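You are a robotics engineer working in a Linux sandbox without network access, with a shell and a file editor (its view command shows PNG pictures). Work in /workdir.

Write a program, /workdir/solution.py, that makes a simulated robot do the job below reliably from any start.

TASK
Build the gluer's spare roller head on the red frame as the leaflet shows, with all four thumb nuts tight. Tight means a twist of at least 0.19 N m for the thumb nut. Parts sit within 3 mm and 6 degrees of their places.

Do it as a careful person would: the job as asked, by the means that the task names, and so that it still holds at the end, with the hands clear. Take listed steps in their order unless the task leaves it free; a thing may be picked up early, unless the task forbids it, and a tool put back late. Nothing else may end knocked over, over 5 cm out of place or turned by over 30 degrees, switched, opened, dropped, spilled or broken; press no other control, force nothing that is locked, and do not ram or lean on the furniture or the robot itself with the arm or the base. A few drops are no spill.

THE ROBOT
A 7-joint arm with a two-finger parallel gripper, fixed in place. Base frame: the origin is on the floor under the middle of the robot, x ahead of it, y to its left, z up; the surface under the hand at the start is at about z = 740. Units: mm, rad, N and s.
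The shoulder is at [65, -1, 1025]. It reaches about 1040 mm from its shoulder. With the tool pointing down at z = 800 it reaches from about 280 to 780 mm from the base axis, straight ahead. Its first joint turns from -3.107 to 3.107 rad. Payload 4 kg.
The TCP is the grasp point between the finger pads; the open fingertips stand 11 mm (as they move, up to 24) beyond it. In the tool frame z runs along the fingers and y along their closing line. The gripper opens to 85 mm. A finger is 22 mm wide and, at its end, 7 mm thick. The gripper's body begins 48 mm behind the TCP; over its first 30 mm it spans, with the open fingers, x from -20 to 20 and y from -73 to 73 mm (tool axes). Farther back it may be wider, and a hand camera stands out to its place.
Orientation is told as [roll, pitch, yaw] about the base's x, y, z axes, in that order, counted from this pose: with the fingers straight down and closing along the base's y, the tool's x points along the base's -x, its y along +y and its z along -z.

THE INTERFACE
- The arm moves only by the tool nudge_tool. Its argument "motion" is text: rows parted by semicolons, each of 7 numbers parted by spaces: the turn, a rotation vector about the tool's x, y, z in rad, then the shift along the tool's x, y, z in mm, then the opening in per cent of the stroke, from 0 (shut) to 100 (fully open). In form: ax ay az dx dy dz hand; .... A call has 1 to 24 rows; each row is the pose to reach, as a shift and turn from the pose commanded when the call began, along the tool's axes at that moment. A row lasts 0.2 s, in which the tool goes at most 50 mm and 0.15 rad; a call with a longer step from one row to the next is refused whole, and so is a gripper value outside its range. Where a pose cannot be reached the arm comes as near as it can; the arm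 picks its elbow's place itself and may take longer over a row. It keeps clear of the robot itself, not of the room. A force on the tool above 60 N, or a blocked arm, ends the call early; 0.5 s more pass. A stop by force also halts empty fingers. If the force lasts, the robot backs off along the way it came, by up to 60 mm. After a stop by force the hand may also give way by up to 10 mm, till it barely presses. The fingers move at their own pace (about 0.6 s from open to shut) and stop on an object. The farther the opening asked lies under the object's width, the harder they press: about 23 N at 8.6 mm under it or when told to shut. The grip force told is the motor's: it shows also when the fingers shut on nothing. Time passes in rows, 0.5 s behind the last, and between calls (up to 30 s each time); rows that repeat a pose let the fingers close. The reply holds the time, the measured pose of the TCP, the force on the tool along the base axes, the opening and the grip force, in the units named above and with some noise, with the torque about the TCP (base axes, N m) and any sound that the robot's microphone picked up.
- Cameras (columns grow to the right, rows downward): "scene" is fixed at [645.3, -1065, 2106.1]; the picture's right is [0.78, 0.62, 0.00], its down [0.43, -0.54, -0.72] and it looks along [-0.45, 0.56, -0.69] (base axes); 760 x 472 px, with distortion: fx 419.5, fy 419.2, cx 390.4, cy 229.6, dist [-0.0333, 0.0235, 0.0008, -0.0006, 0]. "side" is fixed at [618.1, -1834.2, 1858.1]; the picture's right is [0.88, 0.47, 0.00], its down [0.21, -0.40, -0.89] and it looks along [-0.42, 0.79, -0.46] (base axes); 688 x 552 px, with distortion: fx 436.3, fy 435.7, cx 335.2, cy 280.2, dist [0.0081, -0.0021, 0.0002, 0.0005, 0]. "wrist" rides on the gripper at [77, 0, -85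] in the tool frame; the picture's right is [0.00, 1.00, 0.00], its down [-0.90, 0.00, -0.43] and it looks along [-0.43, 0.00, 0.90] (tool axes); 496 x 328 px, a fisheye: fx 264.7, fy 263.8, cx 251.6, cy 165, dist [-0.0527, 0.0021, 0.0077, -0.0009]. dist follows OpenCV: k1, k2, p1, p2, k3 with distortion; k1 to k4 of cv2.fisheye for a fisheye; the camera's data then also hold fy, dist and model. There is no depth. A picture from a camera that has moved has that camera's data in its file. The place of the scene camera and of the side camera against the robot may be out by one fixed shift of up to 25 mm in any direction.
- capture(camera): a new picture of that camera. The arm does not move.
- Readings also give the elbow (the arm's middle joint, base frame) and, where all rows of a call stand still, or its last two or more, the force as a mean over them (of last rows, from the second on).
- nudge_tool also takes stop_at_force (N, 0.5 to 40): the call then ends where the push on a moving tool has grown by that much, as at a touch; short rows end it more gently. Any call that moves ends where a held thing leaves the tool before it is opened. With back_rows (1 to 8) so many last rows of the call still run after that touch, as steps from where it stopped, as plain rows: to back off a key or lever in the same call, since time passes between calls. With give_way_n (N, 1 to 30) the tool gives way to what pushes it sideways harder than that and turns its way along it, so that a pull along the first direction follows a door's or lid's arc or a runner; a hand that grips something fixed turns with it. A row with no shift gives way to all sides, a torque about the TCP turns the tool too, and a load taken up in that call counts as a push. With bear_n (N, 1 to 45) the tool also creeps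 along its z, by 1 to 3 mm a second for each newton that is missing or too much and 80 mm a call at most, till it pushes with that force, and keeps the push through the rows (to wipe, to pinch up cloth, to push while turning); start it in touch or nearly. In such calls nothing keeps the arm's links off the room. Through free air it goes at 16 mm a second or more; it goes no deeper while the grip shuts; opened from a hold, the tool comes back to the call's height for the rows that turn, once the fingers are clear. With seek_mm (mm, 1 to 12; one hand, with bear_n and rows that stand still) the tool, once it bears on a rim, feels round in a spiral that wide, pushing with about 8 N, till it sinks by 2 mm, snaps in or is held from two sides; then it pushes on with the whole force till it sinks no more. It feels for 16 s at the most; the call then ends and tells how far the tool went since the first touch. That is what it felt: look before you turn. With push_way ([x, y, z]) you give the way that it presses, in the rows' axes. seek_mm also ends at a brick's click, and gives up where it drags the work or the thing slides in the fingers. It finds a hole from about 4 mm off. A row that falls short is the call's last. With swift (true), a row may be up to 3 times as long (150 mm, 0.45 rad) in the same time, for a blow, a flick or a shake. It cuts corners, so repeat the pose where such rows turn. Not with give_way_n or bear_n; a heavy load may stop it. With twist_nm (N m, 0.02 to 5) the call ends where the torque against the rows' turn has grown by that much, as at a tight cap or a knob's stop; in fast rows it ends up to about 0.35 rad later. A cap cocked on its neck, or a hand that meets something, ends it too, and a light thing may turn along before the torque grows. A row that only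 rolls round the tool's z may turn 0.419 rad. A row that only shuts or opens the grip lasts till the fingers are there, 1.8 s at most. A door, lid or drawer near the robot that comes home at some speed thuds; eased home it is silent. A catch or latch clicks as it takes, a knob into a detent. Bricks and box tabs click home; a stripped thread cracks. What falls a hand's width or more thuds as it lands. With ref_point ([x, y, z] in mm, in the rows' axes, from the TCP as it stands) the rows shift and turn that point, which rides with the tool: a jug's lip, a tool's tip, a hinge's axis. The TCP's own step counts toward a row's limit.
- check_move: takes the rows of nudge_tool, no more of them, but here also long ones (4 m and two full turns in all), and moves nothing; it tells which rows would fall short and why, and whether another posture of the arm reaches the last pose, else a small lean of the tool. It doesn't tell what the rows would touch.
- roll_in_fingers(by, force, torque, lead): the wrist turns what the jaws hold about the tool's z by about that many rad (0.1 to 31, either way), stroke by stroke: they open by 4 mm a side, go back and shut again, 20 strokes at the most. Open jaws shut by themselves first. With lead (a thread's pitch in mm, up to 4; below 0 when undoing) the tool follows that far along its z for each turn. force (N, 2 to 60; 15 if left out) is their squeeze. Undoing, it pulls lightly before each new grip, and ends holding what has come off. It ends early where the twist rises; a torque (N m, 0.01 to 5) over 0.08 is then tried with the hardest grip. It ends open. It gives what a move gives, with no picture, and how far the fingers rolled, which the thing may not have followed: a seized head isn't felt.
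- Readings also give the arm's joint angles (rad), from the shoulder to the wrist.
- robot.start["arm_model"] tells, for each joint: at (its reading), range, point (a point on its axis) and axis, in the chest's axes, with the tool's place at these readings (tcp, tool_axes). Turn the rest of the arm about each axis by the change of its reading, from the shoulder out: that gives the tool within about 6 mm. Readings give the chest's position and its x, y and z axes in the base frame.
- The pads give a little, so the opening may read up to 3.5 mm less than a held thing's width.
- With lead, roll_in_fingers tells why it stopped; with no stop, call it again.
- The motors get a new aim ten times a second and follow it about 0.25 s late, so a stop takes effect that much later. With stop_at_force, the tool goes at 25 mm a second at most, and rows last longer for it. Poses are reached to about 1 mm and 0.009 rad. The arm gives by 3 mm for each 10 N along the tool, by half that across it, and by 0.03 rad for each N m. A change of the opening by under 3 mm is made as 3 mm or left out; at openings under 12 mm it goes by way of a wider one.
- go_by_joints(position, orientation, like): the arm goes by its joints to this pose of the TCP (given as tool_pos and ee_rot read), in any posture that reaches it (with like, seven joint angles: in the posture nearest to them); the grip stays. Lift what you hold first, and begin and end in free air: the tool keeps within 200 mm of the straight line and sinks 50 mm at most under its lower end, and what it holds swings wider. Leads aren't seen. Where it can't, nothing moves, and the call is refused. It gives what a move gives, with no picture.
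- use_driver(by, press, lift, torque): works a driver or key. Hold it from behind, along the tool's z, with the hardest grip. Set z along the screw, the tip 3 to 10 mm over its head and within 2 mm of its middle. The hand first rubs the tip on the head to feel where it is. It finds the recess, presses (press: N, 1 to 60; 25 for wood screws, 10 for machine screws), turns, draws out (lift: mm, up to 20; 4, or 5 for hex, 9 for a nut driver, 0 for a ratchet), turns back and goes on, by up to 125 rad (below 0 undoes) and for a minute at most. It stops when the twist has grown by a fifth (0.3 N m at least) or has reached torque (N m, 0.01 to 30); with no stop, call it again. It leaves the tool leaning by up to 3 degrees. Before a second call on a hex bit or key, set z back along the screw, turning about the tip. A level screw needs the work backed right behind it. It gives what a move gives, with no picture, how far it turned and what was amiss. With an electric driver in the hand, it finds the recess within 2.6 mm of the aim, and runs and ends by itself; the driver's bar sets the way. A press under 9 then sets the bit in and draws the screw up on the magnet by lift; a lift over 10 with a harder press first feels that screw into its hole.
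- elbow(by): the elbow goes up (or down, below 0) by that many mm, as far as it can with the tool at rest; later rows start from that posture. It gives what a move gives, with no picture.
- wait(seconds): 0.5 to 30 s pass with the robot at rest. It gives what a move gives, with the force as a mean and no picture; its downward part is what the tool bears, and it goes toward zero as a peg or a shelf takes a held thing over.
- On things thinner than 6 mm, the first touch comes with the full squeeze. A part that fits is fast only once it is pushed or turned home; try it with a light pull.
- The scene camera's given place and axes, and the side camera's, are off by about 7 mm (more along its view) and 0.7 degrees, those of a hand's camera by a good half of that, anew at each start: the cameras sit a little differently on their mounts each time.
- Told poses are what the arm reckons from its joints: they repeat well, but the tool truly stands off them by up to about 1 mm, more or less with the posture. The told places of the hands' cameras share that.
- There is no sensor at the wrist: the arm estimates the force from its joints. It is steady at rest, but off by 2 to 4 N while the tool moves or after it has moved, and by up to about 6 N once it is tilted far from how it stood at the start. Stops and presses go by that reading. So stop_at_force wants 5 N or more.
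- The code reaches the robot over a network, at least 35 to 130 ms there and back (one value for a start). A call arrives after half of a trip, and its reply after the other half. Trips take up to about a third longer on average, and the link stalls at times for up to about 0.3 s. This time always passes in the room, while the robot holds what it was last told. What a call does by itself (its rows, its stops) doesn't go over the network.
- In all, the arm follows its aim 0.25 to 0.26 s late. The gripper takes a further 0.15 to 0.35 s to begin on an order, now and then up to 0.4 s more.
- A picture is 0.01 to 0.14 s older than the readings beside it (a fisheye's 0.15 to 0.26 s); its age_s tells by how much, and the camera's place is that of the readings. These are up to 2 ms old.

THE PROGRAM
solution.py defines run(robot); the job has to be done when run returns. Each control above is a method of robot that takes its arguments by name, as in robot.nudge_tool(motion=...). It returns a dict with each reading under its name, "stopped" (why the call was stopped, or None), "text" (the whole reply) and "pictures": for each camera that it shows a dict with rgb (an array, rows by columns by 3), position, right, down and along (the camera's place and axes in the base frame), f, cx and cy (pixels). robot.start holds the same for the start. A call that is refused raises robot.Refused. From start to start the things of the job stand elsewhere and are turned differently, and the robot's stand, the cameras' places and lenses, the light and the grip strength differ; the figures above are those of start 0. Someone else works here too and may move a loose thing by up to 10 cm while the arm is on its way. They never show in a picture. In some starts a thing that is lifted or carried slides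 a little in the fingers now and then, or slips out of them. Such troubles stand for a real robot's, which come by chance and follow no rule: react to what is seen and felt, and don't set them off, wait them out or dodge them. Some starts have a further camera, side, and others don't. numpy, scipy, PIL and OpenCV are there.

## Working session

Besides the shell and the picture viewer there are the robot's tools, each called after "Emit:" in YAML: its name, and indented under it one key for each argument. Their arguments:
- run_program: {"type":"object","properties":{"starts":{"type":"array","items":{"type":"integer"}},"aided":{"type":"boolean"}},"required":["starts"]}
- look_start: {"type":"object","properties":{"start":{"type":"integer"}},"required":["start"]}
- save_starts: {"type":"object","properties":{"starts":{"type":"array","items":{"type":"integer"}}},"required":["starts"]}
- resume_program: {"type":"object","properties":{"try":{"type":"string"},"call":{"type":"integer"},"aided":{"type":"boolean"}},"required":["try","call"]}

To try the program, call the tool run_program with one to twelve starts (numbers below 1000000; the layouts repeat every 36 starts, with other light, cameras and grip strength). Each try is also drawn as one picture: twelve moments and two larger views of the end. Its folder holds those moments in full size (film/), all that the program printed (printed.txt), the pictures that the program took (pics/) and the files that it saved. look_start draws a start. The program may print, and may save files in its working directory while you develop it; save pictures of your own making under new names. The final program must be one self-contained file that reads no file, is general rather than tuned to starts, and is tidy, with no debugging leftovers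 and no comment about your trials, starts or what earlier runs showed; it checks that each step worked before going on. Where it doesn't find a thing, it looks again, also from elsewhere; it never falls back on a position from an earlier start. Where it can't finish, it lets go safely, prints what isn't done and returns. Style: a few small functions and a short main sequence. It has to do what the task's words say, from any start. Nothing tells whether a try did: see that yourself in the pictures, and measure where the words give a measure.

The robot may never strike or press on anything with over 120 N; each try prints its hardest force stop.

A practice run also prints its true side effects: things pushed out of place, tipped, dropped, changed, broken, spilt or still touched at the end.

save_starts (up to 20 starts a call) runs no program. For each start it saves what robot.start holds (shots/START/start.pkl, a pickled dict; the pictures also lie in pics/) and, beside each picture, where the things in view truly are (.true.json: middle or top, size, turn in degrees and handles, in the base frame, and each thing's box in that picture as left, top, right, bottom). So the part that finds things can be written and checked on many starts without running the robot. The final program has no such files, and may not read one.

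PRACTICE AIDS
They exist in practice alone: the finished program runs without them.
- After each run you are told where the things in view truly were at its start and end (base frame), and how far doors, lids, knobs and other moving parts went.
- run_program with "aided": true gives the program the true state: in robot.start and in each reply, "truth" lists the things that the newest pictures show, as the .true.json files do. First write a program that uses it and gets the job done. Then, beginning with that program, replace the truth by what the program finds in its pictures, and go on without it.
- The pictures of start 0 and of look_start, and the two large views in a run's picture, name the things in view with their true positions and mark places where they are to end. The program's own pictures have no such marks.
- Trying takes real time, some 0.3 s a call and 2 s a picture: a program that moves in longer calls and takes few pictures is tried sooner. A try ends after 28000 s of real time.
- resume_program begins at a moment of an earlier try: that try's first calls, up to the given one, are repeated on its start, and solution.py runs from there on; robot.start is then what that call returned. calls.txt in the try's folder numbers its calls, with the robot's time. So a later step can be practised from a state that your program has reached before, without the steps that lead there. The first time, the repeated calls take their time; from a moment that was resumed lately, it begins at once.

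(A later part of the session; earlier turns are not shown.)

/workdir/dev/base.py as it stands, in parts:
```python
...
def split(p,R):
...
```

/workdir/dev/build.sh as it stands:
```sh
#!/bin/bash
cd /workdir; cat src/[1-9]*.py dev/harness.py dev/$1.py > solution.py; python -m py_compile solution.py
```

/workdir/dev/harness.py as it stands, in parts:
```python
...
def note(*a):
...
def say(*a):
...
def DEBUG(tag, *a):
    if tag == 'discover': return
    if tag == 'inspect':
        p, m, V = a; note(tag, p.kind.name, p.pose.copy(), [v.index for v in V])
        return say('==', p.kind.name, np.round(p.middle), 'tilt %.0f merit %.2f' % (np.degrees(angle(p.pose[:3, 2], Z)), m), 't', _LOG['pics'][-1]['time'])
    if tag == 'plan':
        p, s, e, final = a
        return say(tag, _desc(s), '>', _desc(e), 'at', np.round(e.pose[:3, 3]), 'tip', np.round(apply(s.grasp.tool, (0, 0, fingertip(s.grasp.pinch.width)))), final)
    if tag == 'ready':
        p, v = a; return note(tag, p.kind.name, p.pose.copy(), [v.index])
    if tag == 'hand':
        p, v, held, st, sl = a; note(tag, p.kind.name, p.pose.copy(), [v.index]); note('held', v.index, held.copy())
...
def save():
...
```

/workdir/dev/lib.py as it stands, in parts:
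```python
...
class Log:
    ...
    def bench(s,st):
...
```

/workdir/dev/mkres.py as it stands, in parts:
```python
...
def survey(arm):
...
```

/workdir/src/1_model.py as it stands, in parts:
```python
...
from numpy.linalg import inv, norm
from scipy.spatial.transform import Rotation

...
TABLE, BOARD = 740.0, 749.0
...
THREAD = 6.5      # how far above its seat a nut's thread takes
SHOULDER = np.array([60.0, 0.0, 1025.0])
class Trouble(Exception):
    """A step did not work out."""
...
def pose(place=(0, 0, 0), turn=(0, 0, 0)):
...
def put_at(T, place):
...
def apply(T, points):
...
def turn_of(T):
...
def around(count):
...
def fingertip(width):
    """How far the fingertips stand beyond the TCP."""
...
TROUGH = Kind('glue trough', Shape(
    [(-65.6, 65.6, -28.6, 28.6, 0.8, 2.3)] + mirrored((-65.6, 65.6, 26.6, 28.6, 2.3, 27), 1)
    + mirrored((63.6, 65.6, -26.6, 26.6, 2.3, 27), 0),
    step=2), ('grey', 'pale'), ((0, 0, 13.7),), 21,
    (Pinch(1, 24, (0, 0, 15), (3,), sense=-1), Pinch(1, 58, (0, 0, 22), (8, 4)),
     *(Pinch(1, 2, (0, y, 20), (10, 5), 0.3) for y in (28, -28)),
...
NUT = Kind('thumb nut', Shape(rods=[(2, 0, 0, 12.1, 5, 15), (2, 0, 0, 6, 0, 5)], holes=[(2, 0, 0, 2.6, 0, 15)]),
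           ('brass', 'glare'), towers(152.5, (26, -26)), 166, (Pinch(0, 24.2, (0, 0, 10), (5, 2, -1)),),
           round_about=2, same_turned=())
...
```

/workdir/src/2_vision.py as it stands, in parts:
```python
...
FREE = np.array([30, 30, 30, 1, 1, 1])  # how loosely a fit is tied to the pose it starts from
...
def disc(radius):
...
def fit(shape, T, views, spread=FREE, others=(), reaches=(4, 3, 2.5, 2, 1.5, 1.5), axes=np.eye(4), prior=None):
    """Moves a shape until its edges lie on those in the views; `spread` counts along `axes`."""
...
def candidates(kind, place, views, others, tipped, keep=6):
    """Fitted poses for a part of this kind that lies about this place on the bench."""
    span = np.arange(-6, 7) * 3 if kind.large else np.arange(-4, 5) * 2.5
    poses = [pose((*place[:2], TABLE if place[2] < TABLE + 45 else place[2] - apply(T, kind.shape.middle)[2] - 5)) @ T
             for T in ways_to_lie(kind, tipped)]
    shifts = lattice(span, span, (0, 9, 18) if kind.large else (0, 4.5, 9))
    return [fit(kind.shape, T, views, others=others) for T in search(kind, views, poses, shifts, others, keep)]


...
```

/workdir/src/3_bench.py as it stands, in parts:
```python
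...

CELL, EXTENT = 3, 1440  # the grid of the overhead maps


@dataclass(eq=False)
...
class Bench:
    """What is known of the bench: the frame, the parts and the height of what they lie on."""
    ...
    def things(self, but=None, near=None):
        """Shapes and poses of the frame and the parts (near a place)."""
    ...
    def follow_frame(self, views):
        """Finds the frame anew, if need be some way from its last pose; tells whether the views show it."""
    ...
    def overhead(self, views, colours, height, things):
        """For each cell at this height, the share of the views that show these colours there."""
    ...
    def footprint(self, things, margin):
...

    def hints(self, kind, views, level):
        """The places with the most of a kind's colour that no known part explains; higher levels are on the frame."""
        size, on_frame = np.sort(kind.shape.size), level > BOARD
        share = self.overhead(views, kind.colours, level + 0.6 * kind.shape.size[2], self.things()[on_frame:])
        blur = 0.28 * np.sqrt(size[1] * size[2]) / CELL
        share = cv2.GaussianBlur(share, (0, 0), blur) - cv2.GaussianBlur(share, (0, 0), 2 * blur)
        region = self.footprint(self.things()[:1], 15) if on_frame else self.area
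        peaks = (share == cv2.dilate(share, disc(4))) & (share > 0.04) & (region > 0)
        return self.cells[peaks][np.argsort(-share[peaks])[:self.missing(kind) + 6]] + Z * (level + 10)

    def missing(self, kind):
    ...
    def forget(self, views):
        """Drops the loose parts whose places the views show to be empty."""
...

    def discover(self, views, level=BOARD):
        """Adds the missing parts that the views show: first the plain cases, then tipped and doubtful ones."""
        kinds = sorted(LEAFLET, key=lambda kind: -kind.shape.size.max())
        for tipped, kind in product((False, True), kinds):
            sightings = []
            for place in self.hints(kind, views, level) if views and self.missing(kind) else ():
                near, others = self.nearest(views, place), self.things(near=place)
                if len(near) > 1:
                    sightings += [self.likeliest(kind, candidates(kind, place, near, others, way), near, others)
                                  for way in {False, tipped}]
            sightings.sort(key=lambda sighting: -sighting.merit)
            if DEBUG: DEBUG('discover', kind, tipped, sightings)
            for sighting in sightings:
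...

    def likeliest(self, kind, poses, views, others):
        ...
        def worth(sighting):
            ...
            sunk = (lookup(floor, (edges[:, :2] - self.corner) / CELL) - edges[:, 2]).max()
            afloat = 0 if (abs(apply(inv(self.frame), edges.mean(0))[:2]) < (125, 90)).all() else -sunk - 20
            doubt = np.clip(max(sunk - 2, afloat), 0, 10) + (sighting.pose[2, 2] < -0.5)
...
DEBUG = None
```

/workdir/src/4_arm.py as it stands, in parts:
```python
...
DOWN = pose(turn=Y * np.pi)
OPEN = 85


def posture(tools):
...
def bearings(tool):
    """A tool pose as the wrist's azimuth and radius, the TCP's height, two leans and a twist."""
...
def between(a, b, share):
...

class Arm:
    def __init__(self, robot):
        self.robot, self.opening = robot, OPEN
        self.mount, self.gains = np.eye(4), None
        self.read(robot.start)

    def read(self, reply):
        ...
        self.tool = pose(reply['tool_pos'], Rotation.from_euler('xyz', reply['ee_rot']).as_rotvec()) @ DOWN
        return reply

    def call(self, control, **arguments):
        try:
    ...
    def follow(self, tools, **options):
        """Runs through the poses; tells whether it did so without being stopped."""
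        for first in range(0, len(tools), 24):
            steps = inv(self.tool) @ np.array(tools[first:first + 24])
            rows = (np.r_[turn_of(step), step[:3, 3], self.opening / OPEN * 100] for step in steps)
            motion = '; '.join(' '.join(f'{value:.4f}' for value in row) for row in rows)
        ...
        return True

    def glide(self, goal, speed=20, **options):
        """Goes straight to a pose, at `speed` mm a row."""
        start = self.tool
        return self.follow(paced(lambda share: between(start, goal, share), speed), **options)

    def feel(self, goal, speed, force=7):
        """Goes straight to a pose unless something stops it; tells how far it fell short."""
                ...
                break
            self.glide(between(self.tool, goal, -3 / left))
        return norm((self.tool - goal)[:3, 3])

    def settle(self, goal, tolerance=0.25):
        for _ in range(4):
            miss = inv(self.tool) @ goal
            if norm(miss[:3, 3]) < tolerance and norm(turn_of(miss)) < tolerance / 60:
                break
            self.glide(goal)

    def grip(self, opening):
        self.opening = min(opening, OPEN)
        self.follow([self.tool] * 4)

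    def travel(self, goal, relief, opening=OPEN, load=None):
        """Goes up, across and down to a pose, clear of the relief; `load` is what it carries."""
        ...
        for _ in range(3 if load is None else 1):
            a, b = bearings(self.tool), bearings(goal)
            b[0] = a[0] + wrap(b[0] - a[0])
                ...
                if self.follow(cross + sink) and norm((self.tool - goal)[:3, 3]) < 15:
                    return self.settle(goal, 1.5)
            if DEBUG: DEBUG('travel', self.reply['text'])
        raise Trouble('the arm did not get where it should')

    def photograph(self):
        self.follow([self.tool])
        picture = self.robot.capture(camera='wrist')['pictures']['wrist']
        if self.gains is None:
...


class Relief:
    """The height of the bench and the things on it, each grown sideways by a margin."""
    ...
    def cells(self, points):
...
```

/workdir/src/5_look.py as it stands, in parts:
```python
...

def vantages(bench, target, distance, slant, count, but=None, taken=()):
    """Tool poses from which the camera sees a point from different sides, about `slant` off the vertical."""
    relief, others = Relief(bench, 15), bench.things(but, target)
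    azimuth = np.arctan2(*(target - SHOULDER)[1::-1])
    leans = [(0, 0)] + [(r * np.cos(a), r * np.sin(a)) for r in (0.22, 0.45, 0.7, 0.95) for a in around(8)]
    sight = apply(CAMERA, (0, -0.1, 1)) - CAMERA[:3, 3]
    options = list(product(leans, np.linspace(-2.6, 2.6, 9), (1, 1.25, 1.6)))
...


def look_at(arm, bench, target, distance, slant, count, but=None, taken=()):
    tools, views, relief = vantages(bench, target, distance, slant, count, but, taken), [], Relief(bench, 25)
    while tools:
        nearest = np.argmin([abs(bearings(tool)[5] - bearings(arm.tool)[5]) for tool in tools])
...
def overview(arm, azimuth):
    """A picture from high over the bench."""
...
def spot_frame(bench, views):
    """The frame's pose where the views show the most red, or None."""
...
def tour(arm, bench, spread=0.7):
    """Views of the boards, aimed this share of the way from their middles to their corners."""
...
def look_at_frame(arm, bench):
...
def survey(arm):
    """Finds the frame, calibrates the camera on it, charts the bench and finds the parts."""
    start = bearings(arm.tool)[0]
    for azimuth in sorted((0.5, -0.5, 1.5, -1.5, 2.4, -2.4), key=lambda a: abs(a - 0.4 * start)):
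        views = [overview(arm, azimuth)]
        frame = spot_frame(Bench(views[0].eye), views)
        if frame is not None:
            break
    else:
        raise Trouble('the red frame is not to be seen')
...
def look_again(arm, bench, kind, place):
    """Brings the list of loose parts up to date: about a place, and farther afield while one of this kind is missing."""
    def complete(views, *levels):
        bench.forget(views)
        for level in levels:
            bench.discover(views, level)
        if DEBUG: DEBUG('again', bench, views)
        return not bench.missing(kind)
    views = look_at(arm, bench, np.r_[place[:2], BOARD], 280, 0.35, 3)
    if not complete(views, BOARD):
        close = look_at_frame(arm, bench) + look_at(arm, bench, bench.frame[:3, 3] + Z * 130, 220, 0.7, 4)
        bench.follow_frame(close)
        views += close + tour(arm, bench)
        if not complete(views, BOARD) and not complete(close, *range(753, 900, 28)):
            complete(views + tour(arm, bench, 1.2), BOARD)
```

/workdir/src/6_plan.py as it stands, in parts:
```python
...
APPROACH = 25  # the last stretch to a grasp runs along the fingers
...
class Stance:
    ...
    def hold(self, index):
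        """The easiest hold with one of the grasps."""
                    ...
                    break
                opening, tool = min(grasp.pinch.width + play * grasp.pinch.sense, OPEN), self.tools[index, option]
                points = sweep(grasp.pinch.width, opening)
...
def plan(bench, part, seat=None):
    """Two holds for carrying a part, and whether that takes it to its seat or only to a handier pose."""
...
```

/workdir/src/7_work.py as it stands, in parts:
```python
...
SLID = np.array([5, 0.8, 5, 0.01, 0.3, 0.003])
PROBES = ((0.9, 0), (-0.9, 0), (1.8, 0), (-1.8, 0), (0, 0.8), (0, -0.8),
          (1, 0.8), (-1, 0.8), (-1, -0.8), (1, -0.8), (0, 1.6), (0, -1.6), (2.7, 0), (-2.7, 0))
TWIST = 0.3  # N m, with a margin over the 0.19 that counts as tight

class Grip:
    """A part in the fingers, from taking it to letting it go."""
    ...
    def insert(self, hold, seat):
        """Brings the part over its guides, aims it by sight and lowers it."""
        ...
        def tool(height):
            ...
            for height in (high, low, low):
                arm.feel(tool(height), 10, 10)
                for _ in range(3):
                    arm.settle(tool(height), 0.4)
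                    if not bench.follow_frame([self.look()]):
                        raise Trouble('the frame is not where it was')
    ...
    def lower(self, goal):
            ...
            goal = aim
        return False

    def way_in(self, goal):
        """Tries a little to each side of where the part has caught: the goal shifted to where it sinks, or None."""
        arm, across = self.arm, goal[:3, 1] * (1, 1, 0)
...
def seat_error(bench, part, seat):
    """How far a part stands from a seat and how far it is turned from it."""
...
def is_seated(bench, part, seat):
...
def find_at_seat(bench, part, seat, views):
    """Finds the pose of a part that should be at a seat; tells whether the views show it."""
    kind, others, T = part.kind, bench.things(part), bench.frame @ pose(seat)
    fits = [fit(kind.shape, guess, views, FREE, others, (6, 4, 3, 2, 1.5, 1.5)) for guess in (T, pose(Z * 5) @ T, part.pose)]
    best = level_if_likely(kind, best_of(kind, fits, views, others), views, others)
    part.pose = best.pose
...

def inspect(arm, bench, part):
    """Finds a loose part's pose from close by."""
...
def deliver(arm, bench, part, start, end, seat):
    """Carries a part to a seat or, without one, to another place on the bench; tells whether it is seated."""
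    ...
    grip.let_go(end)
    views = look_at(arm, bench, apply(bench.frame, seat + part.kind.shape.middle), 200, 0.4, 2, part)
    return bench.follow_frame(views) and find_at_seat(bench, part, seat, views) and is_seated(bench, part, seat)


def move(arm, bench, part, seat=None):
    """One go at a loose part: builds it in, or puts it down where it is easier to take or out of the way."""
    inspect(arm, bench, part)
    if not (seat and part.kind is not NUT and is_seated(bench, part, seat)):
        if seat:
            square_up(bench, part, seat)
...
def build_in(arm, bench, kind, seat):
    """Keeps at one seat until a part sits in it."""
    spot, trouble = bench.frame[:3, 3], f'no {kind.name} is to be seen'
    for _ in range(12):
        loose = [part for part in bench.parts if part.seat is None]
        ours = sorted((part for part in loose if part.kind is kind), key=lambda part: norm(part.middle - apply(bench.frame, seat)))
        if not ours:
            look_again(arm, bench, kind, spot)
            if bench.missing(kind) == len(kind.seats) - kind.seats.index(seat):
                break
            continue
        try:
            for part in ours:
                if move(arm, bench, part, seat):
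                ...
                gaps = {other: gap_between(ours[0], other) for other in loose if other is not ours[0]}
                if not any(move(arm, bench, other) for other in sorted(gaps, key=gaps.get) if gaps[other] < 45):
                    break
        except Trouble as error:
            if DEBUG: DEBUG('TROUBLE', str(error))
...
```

```bash
cd /workdir && rm -rf /tmp/src_021 && cp -r src /tmp/src_021 && rm -rf runs/0[01]*/pics runs/02[0-5]*/pics && python - <<'EOF'
import re
def sub(f, *pairs):
    s=open(f).read()
    for a,b in zip(pairs[::2],pairs[1::2]):
        assert s.count(a)==1,(f,a,s.count(a))
        s=s.replace(a,b)
    open(f,'w').write(s)
open('dev/ed.py','w').write('''def sub(f, *pairs):
    f='/workdir/src/'+f; s=open(f).read()
    for a,b in zip(pairs[::2],pairs[1::2]):
        assert s.count(a)==1,(f,a,s.count(a))
        s=s.replace(a,b)
    open(f,'w').write(s)
''')
sub('src/4_arm.py',
"OPEN = 85\n", "OPEN = 85\nSCATTER = np.diag([0.3] * 3 + [0.0025] * 3) ** 2  # of the poses at which the arm rests, about its aim\n",
"""class Arm:
    def __init__""", """class Arm:
    \"\"\"The robot: `tool` is the measured pose, `aim` the commanded one, from which the rows of a move count.\"\"\"

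    def __init__""",
"""        return reply

    def call""", """        self.aim, self.doubt = self.tool, SCATTER
        return reply

    def reckon(self, aim, doubt, step):
        \"\"\"Carries the aim through a move and refines it by the reading, as a Kalman filter does.\"\"\"
        miss, back = inv(aim @ step) @ self.tool, inv(step)
        miss, carry = np.r_[miss[:3, 3], turn_of(miss)], np.kron(np.eye(2), back[:3, :3])
        carry[:3, 3:] = np.cross(back[:3, 3], back[:3, :3].T).T
        doubt = carry @ doubt @ carry.T + SCATTER / 100
        weight = inv(doubt + SCATTER)
        if DEBUG: DEBUG('reckon', miss, miss @ weight @ miss, norm((aim @ step - aim)[:2, 3]), np.diag(doubt) ** 0.5)
        if miss @ weight @ miss < 22:
            gain = doubt @ weight * (norm((aim @ step - aim)[:2, 3]) > 5)
            self.aim, self.doubt = aim @ step @ pose(*np.split(gain @ miss, 2)), doubt - gain @ doubt

    def call""",
"""            steps = inv(self.tool) @ np.array(tools[first:first + 24])
""", """            aim, doubt = self.aim, self.doubt
            steps = inv(aim) @ np.array(tools[first:first + 24])
""",
"""                return False
        return True
""", """                return False
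            self.reckon(aim, doubt, steps[-1])
        return True
""",
"        start = self.tool\n", "        start = self.aim\n",
"between(self.tool, goal, -3 / left)", "between(self.aim, goal, -3 / left)",
"""    def settle(self, goal, tolerance=0.25):
        for _ in range(4):
            miss = inv(self.tool) @ goal
            if norm(miss[:3, 3]) < tolerance and norm(turn_of(miss)) < tolerance / 60:
                break
            self.glide(goal)
""", """    def settle(self, goal):
        \"\"\"Goes to a pose as exactly as it can. The arm leaves out tiny steps, so each try comes in from above.\"\"\"
        self.glide(goal)
        for _ in range(4):
            if norm((self.tool - goal)[:2, 3]) > 0.35:
                self.follow([pose(Z * 3) @ goal, goal])
        if DEBUG: DEBUG('settled', (self.tool - goal)[:3, 3], np.degrees(turn_of(inv(goal) @ self.tool)), np.diag(self.doubt)[0] ** 0.5)
""",
"self.follow([self.tool] * 4)", "self.follow([self.aim] * 4)",
"a, b = bearings(self.tool), bearings(goal)", "a, b = bearings(self.aim), bearings(goal)",
"                    return self.settle(goal, 1.5)\n", "                    return self.glide(goal)\n",
"        self.follow([self.tool])\n", "        self.follow([self.aim])\n")

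sub('src/5_look.py',
'''def vantages(bench, target, distance, slant, count, but=None, taken=()):
    """Tool poses from which the camera sees a point from different sides, about `slant` off the vertical."""
    relief, others = Relief(bench, 15), bench.things(but, target)
    azimuth = np.arctan2(*(target - SHOULDER)[1::-1])
    leans = [(0, 0)] + [(r * np.cos(a), r * np.sin(a)) for r in (0.22, 0.45, 0.7, 0.95) for a in around(8)]
''', '''VARIETY = np.random.default_rng(0)  # so that a second look is not the same as the first


def vantages(bench, target, distance, slant, count, others, taken):
    """Tool poses from which the camera sees a point past the others, from different sides, about `slant` off the vertical."""
    relief, azimuth = Relief(bench, 15), np.arctan2(*(target - SHOULDER)[1::-1])
    sides = around(8) + VARIETY.uniform(-0.4, 0.4)
    leans = [(0, 0)] + [(r * np.cos(a), r * np.sin(a)) for r in (0.22, 0.45, 0.7, 0.95) for a in sides]
''',
'''def look_at(arm, bench, target, distance, slant, count, but=None, taken=()):
    tools, views, relief = vantages(bench, target, distance, slant, count, but, taken), [], Relief(bench, 25)
''', '''def look_at(arm, bench, target, distance, slant, count, part=None, taken=()):
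    """Views of a place; if it is that of a part, from where nothing hides it."""
    tools = vantages(bench, target, distance, slant, count, bench.things(part, target), taken) if part else []
    tools += vantages(bench, target, distance, slant, count - len(tools), (), taken) if len(tools) < 2 else []
    if not tools and count > 1:
        raise Trouble('there is no place to look from')
    views, relief = [], Relief(bench, 25)
''',
'''    start = bearings(arm.tool)[0]
    for azimuth in sorted((0.5, -0.5, 1.5, -1.5, 2.4, -2.4), key=lambda a: abs(a - 0.4 * start)):
        views = [overview(arm, azimuth)]
        frame = spot_frame(Bench(views[0].eye), views)
        if frame is not None:
            break
''', '''    views, start = [], bearings(arm.tool)[0]
    for azimuth in sorted(np.arange(-5, 6) * 0.4, key=lambda a: abs(a - 0.5 * start)):
        views = [overview(arm, azimuth), *views[:2]]
        frame = spot_frame(Bench(views[0].eye), views) if len(views) > 1 else None
        if frame is not None:
            break
''',
'''    def complete(views, *levels):
        bench.forget(views)
        for level in levels:
            bench.discover(views, level)
        if DEBUG: DEBUG('again', bench, views)
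        return not bench.missing(kind)
    views = look_at(arm, bench, np.r_[place[:2], BOARD], 280, 0.35, 3)
    if not complete(views, BOARD):
        close = look_at_frame(arm, bench) + look_at(arm, bench, bench.frame[:3, 3] + Z * 130, 220, 0.7, 4)
        bench.follow_frame(close)
        views += close + tour(arm, bench)
        if not complete(views, BOARD) and not complete(close, *range(753, 900, 28)):
            complete(views + tour(arm, bench, 1.2), BOARD)
''', '''    def complete(views, levels):
        bench.forget(views)
        bench.discover(views, levels)
        if DEBUG: DEBUG('again', bench, views)
        return not bench.missing(kind)
    low, high = np.arange(BOARD, 790, 7), np.arange(BOARD, 900, 7)
    views = look_at(arm, bench, np.r_[place[:2], BOARD], 280, 0.35, 3)
    if not complete(views, low):
        close = look_at_frame(arm, bench) + look_at(arm, bench, bench.frame[:3, 3] + Z * 70, 260, 0.8, 5)
        bench.follow_frame(close)
        if not complete(close, high):
            views += close + tour(arm, bench)
            if not complete(views, low):
                complete(views + tour(arm, bench, 1.2), low)
''')

sub('src/3_bench.py',
'''    def hints(self, kind, views, level):
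        """The places with the most of a kind's colour that no known part explains; higher levels are on the frame."""
        size, on_frame = np.sort(kind.shape.size), level > BOARD
        share = self.overhead(views, kind.colours, level + 0.6 * kind.shape.size[2], self.things()[on_frame:])
        blur = 0.28 * np.sqrt(size[1] * size[2]) / CELL
        share = cv2.GaussianBlur(share, (0, 0), blur) - cv2.GaussianBlur(share, (0, 0), 2 * blur)
        region = self.footprint(self.things()[:1], 15) if on_frame else self.area
        peaks = (share == cv2.dilate(share, disc(4))) & (share > 0.04) & (region > 0)
        return self.cells[peaks][np.argsort(-share[peaks])[:self.missing(kind) + 6]] + Z * (level + 10)
''', '''    def hints(self, kind, views, levels):
        """The places on these levels with the most of a kind's colour that nothing known explains."""
        size, frame = np.sort(kind.shape.size), self.footprint(self.things()[:1], 15)
        alike = [(part.kind.shape, part.pose) for part in self.parts if {*part.kind.colours} & {*kind.colours}]
        blur, shares = 0.28 * np.sqrt(size[1] * size[2]) / CELL, []
        for level in levels:
            share = self.overhead(views, kind.colours, level + 0.6 * kind.shape.size[2], alike if len(levels) > 1 else self.things())
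            share = cv2.GaussianBlur(share, (0, 0), blur) - cv2.GaussianBlur(share, (0, 0), 2 * blur)
            shares.append(share * (self.area if level < BOARD + REST else frame))
        shares = np.array(shares)
        peaks = np.argwhere((shares == maximum_filter(shares, (5, 7, 7))) & (shares > 0.04))
        peaks = peaks[np.argsort(-shares[tuple(peaks.T)])[:self.missing(kind) + 5 + len(levels) // 2]]
        return [self.cells[row, column] + Z * (levels[level] + 10) for level, row, column in peaks]
''',
"def discover(self, views, level=BOARD):", "def discover(self, views, levels=(BOARD,)):",
"self.hints(kind, views, level) if", "self.hints(kind, views, levels) if",
"else -sunk - 20", "else -sunk - REST",
"CELL, EXTENT = 3, 1440  # the grid of the overhead maps\n", "CELL, EXTENT = 3, 1440  # the grid of the overhead maps\nREST = 32               # how high the rests on the boards can hold a thing\n")
sub('src/1_model.py', "from scipy.spatial", "from scipy.ndimage import maximum_filter\nfrom scipy.spatial")
sub('src/2_vision.py', "TABLE if place[2] < TABLE + 45 else", "TABLE if place[2] < TABLE + 28 else")
sub('src/6_plan.py',
"opening, tool = min(grasp.pinch.width + play * grasp.pinch.sense, OPEN), self.tools[index, option]",
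"opening = min(grasp.pinch.width + play, OPEN) if grasp.pinch.sense > 0 else grasp.pinch.width - 14\n                tool = self.tools[index, option]")
EOF
grep -n "settle\|arm\.tool" src/7_work.py
```

```text
34:        arm.settle(hold.tool @ pose(-Z * APPROACH), 0.5)
37:            arm.settle(hold.tool @ pose(-Z * (short + 0.5) * (short > 1.5)), 0.5)
38:            miss = inv(arm.tool) @ hold.tool
46:        stuck = arm.feel(pose(Z * 30) @ arm.tool, 6, 18) > 15
53:        self.part.pose = self.arm.tool @ self.held if self.holds() else self.part.pose
55:        self.arm.feel(self.arm.tool @ pose(-Z * APPROACH), 8, 15)
61:            self.part.pose = self.arm.tool @ self.held
102:                self.arm.feel(pose(Z * (hold.tool - self.arm.tool)[2, 3]) @ self.arm.tool, 2, 6)
119:                    arm.settle(tool(height), 0.4)
123:                    if height > low or norm((arm.tool - tool(height))[:3, 3]) < 2:
125:                arm.settle(tool(height))
130:            if self.holds() and arm.feel(pose(Z * (tool(high) - arm.tool)[2, 3]) @ arm.tool, 5, 15) > 8:
138:            inside = (arm.tool - goal)[2, 3] - 10
142:            if DEBUG: DEBUG('lowered', (arm.tool - goal)[2, 3], self.part.pose[2, 3] - (goal @ self.held)[2, 3])
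144:            if (arm.tool - goal)[2, 3] < 3:
148:                arm.settle(pose(Z * (arm.tool - goal)[2, 3]) @ goal)
149:                return (arm.tool - goal)[2, 3] < 5
157:            aim, caught = pose(sideways * np.cross(across, Z) + inward * across) @ goal, (arm.tool - goal)[2, 3]
158:            arm.glide(pose(Z * 3.5) @ arm.tool)
159:            arm.settle(pose(Z * (caught + 1.5)) @ aim)
161:            if DEBUG: DEBUG('probe', sideways, inward, caught, (arm.tool - goal)[2, 3], arm.reply['wrist_force'])
163:            if (arm.tool - goal)[2, 3] < caught - 2.5:
174:        if DEBUG: DEBUG('roll', reply['text'].split('fingers rolled')[-1], arm.tool[2, 3], reply['joint angles'][6])
183:    yaw = np.arctan2(arm.tool[1, 1], arm.tool[0, 1]) - np.pi / 2
184:    arm.settle(pose(apply(bench.frame, seat + Z * (THREAD + 6 + fingertip(24))), Z * yaw) @ DOWN)
252:        part.pose = arm.tool @ grip.held
332:            bench.shift_frame(standing(arm.tool @ inv(grip)))
334:    arm.feel(pose(Z * 45) @ arm.tool, 8, 15)
```

```bash
cd /workdir && python - <<'EOF'
import sys; sys.path.insert(0,'dev')
from ed import sub
sub('2_vision.py', """    poses = [pose((*place[:2], TABLE if place[2] < TABLE + 28 else place[2] - apply(T, kind.shape.middle)[2] - 5)) @ T
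""", """    aloft = place[2] - kind.shape.size[2] / 2 > BOARD + 10
    poses = [pose((*place[:2], place[2] - apply(T, kind.shape.middle)[2] - 5 if aloft else TABLE)) @ T
""", "that lies about this place on the bench.", "that lies about this place.")
sub('3_bench.py', "Z * (levels[level] + 10) for", "Z * (levels[level] + kind.shape.size[2] / 2) for")
sub('7_work.py',
"        arm.settle(hold.tool @ pose(-Z * APPROACH), 0.5)\n", "",
"""            arm.settle(hold.tool @ pose(-Z * (short + 0.5) * (short > 1.5)), 0.5)
""", """            arm.glide(hold.tool @ pose(-Z * (short + 0.5) * (short > 1.5)))
""",
"pose(Z * 30) @ arm.tool", "pose(Z * 30) @ arm.aim",
"self.arm.feel(self.arm.tool @ pose(-Z * APPROACH), 8, 15)", "self.arm.feel(self.arm.aim @ pose(-Z * APPROACH), 8, 15)",
"(hold.tool - self.arm.tool)[2, 3]) @ self.arm.tool", "(hold.tool - self.arm.aim)[2, 3]) @ self.arm.aim",
"""                arm.feel(tool(height), 10, 10)
                for _ in range(3):
                    arm.settle(tool(height), 0.4)
""", """                for _ in range(3):
                    arm.feel(tool(height), 10, 10)
""",
"""                arm.settle(tool(height))
                if height == low and self.lower(tool(lowest)):
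                    return
""", """                arm.glide(tool(height))
                if height == low:
                    arm.settle(tool(low))
                    if self.lower(tool(lowest)):
                        return
""",
"(tool(high) - arm.tool)[2, 3]) @ arm.tool", "(tool(high) - arm.aim)[2, 3]) @ arm.aim",
"""            if (arm.tool - goal)[2, 3] < 3:
                return True
""", """            if (arm.tool - goal)[2, 3] < (9 if self.part.kind is TROUGH else 3):  # the trough is rubbed in afterwards
                return True
""",
"arm.settle(pose(Z * (arm.tool - goal)[2, 3]) @ goal)", "arm.glide(pose(Z * (arm.tool - goal)[2, 3]) @ goal)",
"""            arm.glide(pose(Z * 3.5) @ arm.tool)
            arm.settle(pose(Z * (caught + 1.5)) @ aim)
            arm.feel(pose(Z * (caught - 4.5)) @ aim, 0.7, 7 + 2 * self.pinch.sense)
""", """            arm.follow([pose(Z * 3.5) @ arm.aim, pose(Z * (caught + 3.5)) @ aim, pose(Z * (caught + 1.5)) @ aim])
            arm.feel(pose(Z * (caught - 4.5)) @ aim, 0.7, 9)
""",
"""PROBES = ((0.9, 0), (-0.9, 0), (1.8, 0), (-1.8, 0), (0, 0.8), (0, -0.8),
          (1, 0.8), (-1, 0.8), (-1, -0.8), (1, -0.8), (0, 1.6), (0, -1.6), (2.7, 0), (-2.7, 0))
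""", """PROBES = ((1, 0), (-1, 0), (0, 1), (0, -1), (2, 0), (-2, 0), (1, 1), (-1, 1), (-1, -1), (1, -1),
          (0, 2), (0, -2), (3, 0), (-3, 0))
""",
"    arm.settle(pose(apply(bench.frame, seat + Z * (THREAD", "    arm.glide(pose(apply(bench.frame, seat + Z * (THREAD",
'''    fits = [fit(kind.shape, guess, views, FREE, others, (6, 4, 3, 2, 1.5, 1.5)) for guess in (T, pose(Z * 5) @ T, part.pose)]
''', '''    raised = [T @ pose(Z * 4, tilt) for tilt in (0 * X, 0.1 * X, -0.1 * X, 0.05 * Y, -0.05 * Y)]
    fits = [fit(kind.shape, guess, views, FREE, others, (6, 4, 3, 2, 1.5, 1.5)) for guess in (T, part.pose, *raised)]
''',
'''def inspect(arm, bench, part):''', '''def rub_in(arm, bench, part, seat):
    """Presses the fingertips on the trough's floor and rubs it to and fro, so that it drops between its lugs."""
    floor = pose(Z * (2.3 + fingertip(0)))
    home = min((bench.frame @ pose(seat, Z * side * np.pi / 2) @ floor @ DOWN for side in (1, -1)), key=strain)
    start = put_at(home, (part.pose @ floor)[:3, 3])
    arm.travel(pose(Z * 45) @ start, Relief(bench, 25), 0)
    if arm.feel(pose(Z * 10) @ start, 6) < 3 and arm.feel(pose(-Z * 6) @ start, 1, 6) > 2:
        if DEBUG: DEBUG('touch', (arm.tool - home)[2, 3])
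        for stroke in ((0, 0), (4, 0), (-4, 0), (0, 4), (0, -4), (3, 3), (-3, -3), (3, -3), (-3, 3), (0, 0)):
            arm.glide(pose(Z * (arm.aim - home)[2, 3]) @ home @ pose((*stroke, 0)), 2, bear_n=8)
            if DEBUG: DEBUG('rub', stroke, (inv(home) @ arm.tool)[:3, 3], arm.reply['wrist_force'], arm.reply['stopped'])
    arm.feel(pose(Z * 45) @ arm.aim, 8, 15)


def confirm(arm, bench, part, seat):
    """Tells whether a part that was left at a seat sits in it."""
    if part.kind is TROUGH:
        rub_in(arm, bench, part, seat)
    views = look_at(arm, bench, apply(bench.frame, seat + part.kind.shape.middle), 200, 0.4, 2, part)
    return bench.follow_frame(views) and find_at_seat(bench, part, seat, views) and is_seated(bench, part, seat)


def inspect(arm, bench, part):''',
'''    views = look_at(arm, bench, apply(bench.frame, seat + part.kind.shape.middle), 200, 0.4, 2, part)
    return bench.follow_frame(views) and find_at_seat(bench, part, seat, views) and is_seated(bench, part, seat)


def move''', '''    return confirm(arm, bench, part, seat)


def move''',
'''    if not (seat and part.kind is not NUT and is_seated(bench, part, seat)):
''', '''    shift, turn = seat_error(bench, part, seat) if seat and part.kind is not NUT else (np.inf, np.inf)
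    if not (norm(shift) < 20 and turn < 0.3 and confirm(arm, bench, part, seat)):
''',
'''    spot, trouble = bench.frame[:3, 3], f'no {kind.name} is to be seen'
    for _ in range(12):
''', '''    spot, trouble, setbacks = bench.frame[:3, 3], f'no {kind.name} is to be seen', 0
    for _ in range(16):
''',
'''        if not ours:
            look_again(arm, bench, kind, spot)
            if bench.missing(kind) == len(kind.seats) - kind.seats.index(seat):
                break
            continue
        try:
''', '''        if setbacks == 4:
            break
        if not ours:
            look_again(arm, bench, kind, spot)
            setbacks += 1
            continue
        try:
''',
'''                if not any(move(arm, bench, other) for other in sorted(gaps, key=gaps.get) if gaps[other] < 45):
                    break
''', '''                setbacks += not any(move(arm, bench, other) for other in sorted(gaps, key=gaps.get) if gaps[other] < 45)
''')
s=open('dev/harness.py').read()
s=s.replace("    if tag == 'discover': return\n","    if tag == 'discover': return\n    if tag == 'reckon': return note(tag, a)\n")
open('dev/harness.py','w').write(s)
EOF
cat > dev/x8.py <<'EOF'
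# drops the trough at chosen offsets and rubs it in
def run(robot):
    try:
        arm=Arm(robot); bench=survey(arm); DEBUG('state',bench); seat=TROUGH.seats[0]
        part=[p for p in bench.parts if p.kind is TROUGH][0]
        _lower=Grip.lower
        for off in [(0,0,0),(2.5,0,0),(0,2.5,0),(-3,-3,0),(2,-2,0.03),(-1,5,-0.05),(7,0,0)]:
            say('OFFSET',off)
            def lower(self,goal):
                c=pose(goal[:3,3]); g=pose(bench.frame[:3,:3]@(off[0],off[1],0))@c@pose(turn=Z*off[2])@inv(c)@goal
                arm.glide(pose(Z*(arm.aim-goal)[2,3])@g); return _lower(self,g)
            Grip.lower=lower
            if part.seat:
                part.seat=None; s,e,f=plan(bench,part,seat); print(off,deliver(arm,bench,part,s,e,seat))
                if is_seated(bench,part,seat): part.seat=seat; part.pose=bench.frame@pose(seat)
            if not part.seat:
                Grip.lower=_lower; build_in(arm,bench,TROUGH,seat); part=[p for p in bench.parts if p.kind is TROUGH][0]
    finally: save()
EOF
python dev/mkres.py 021_start5 15 x8 && dev/build.sh rs
```

```text
state of picture 15 call 53
```

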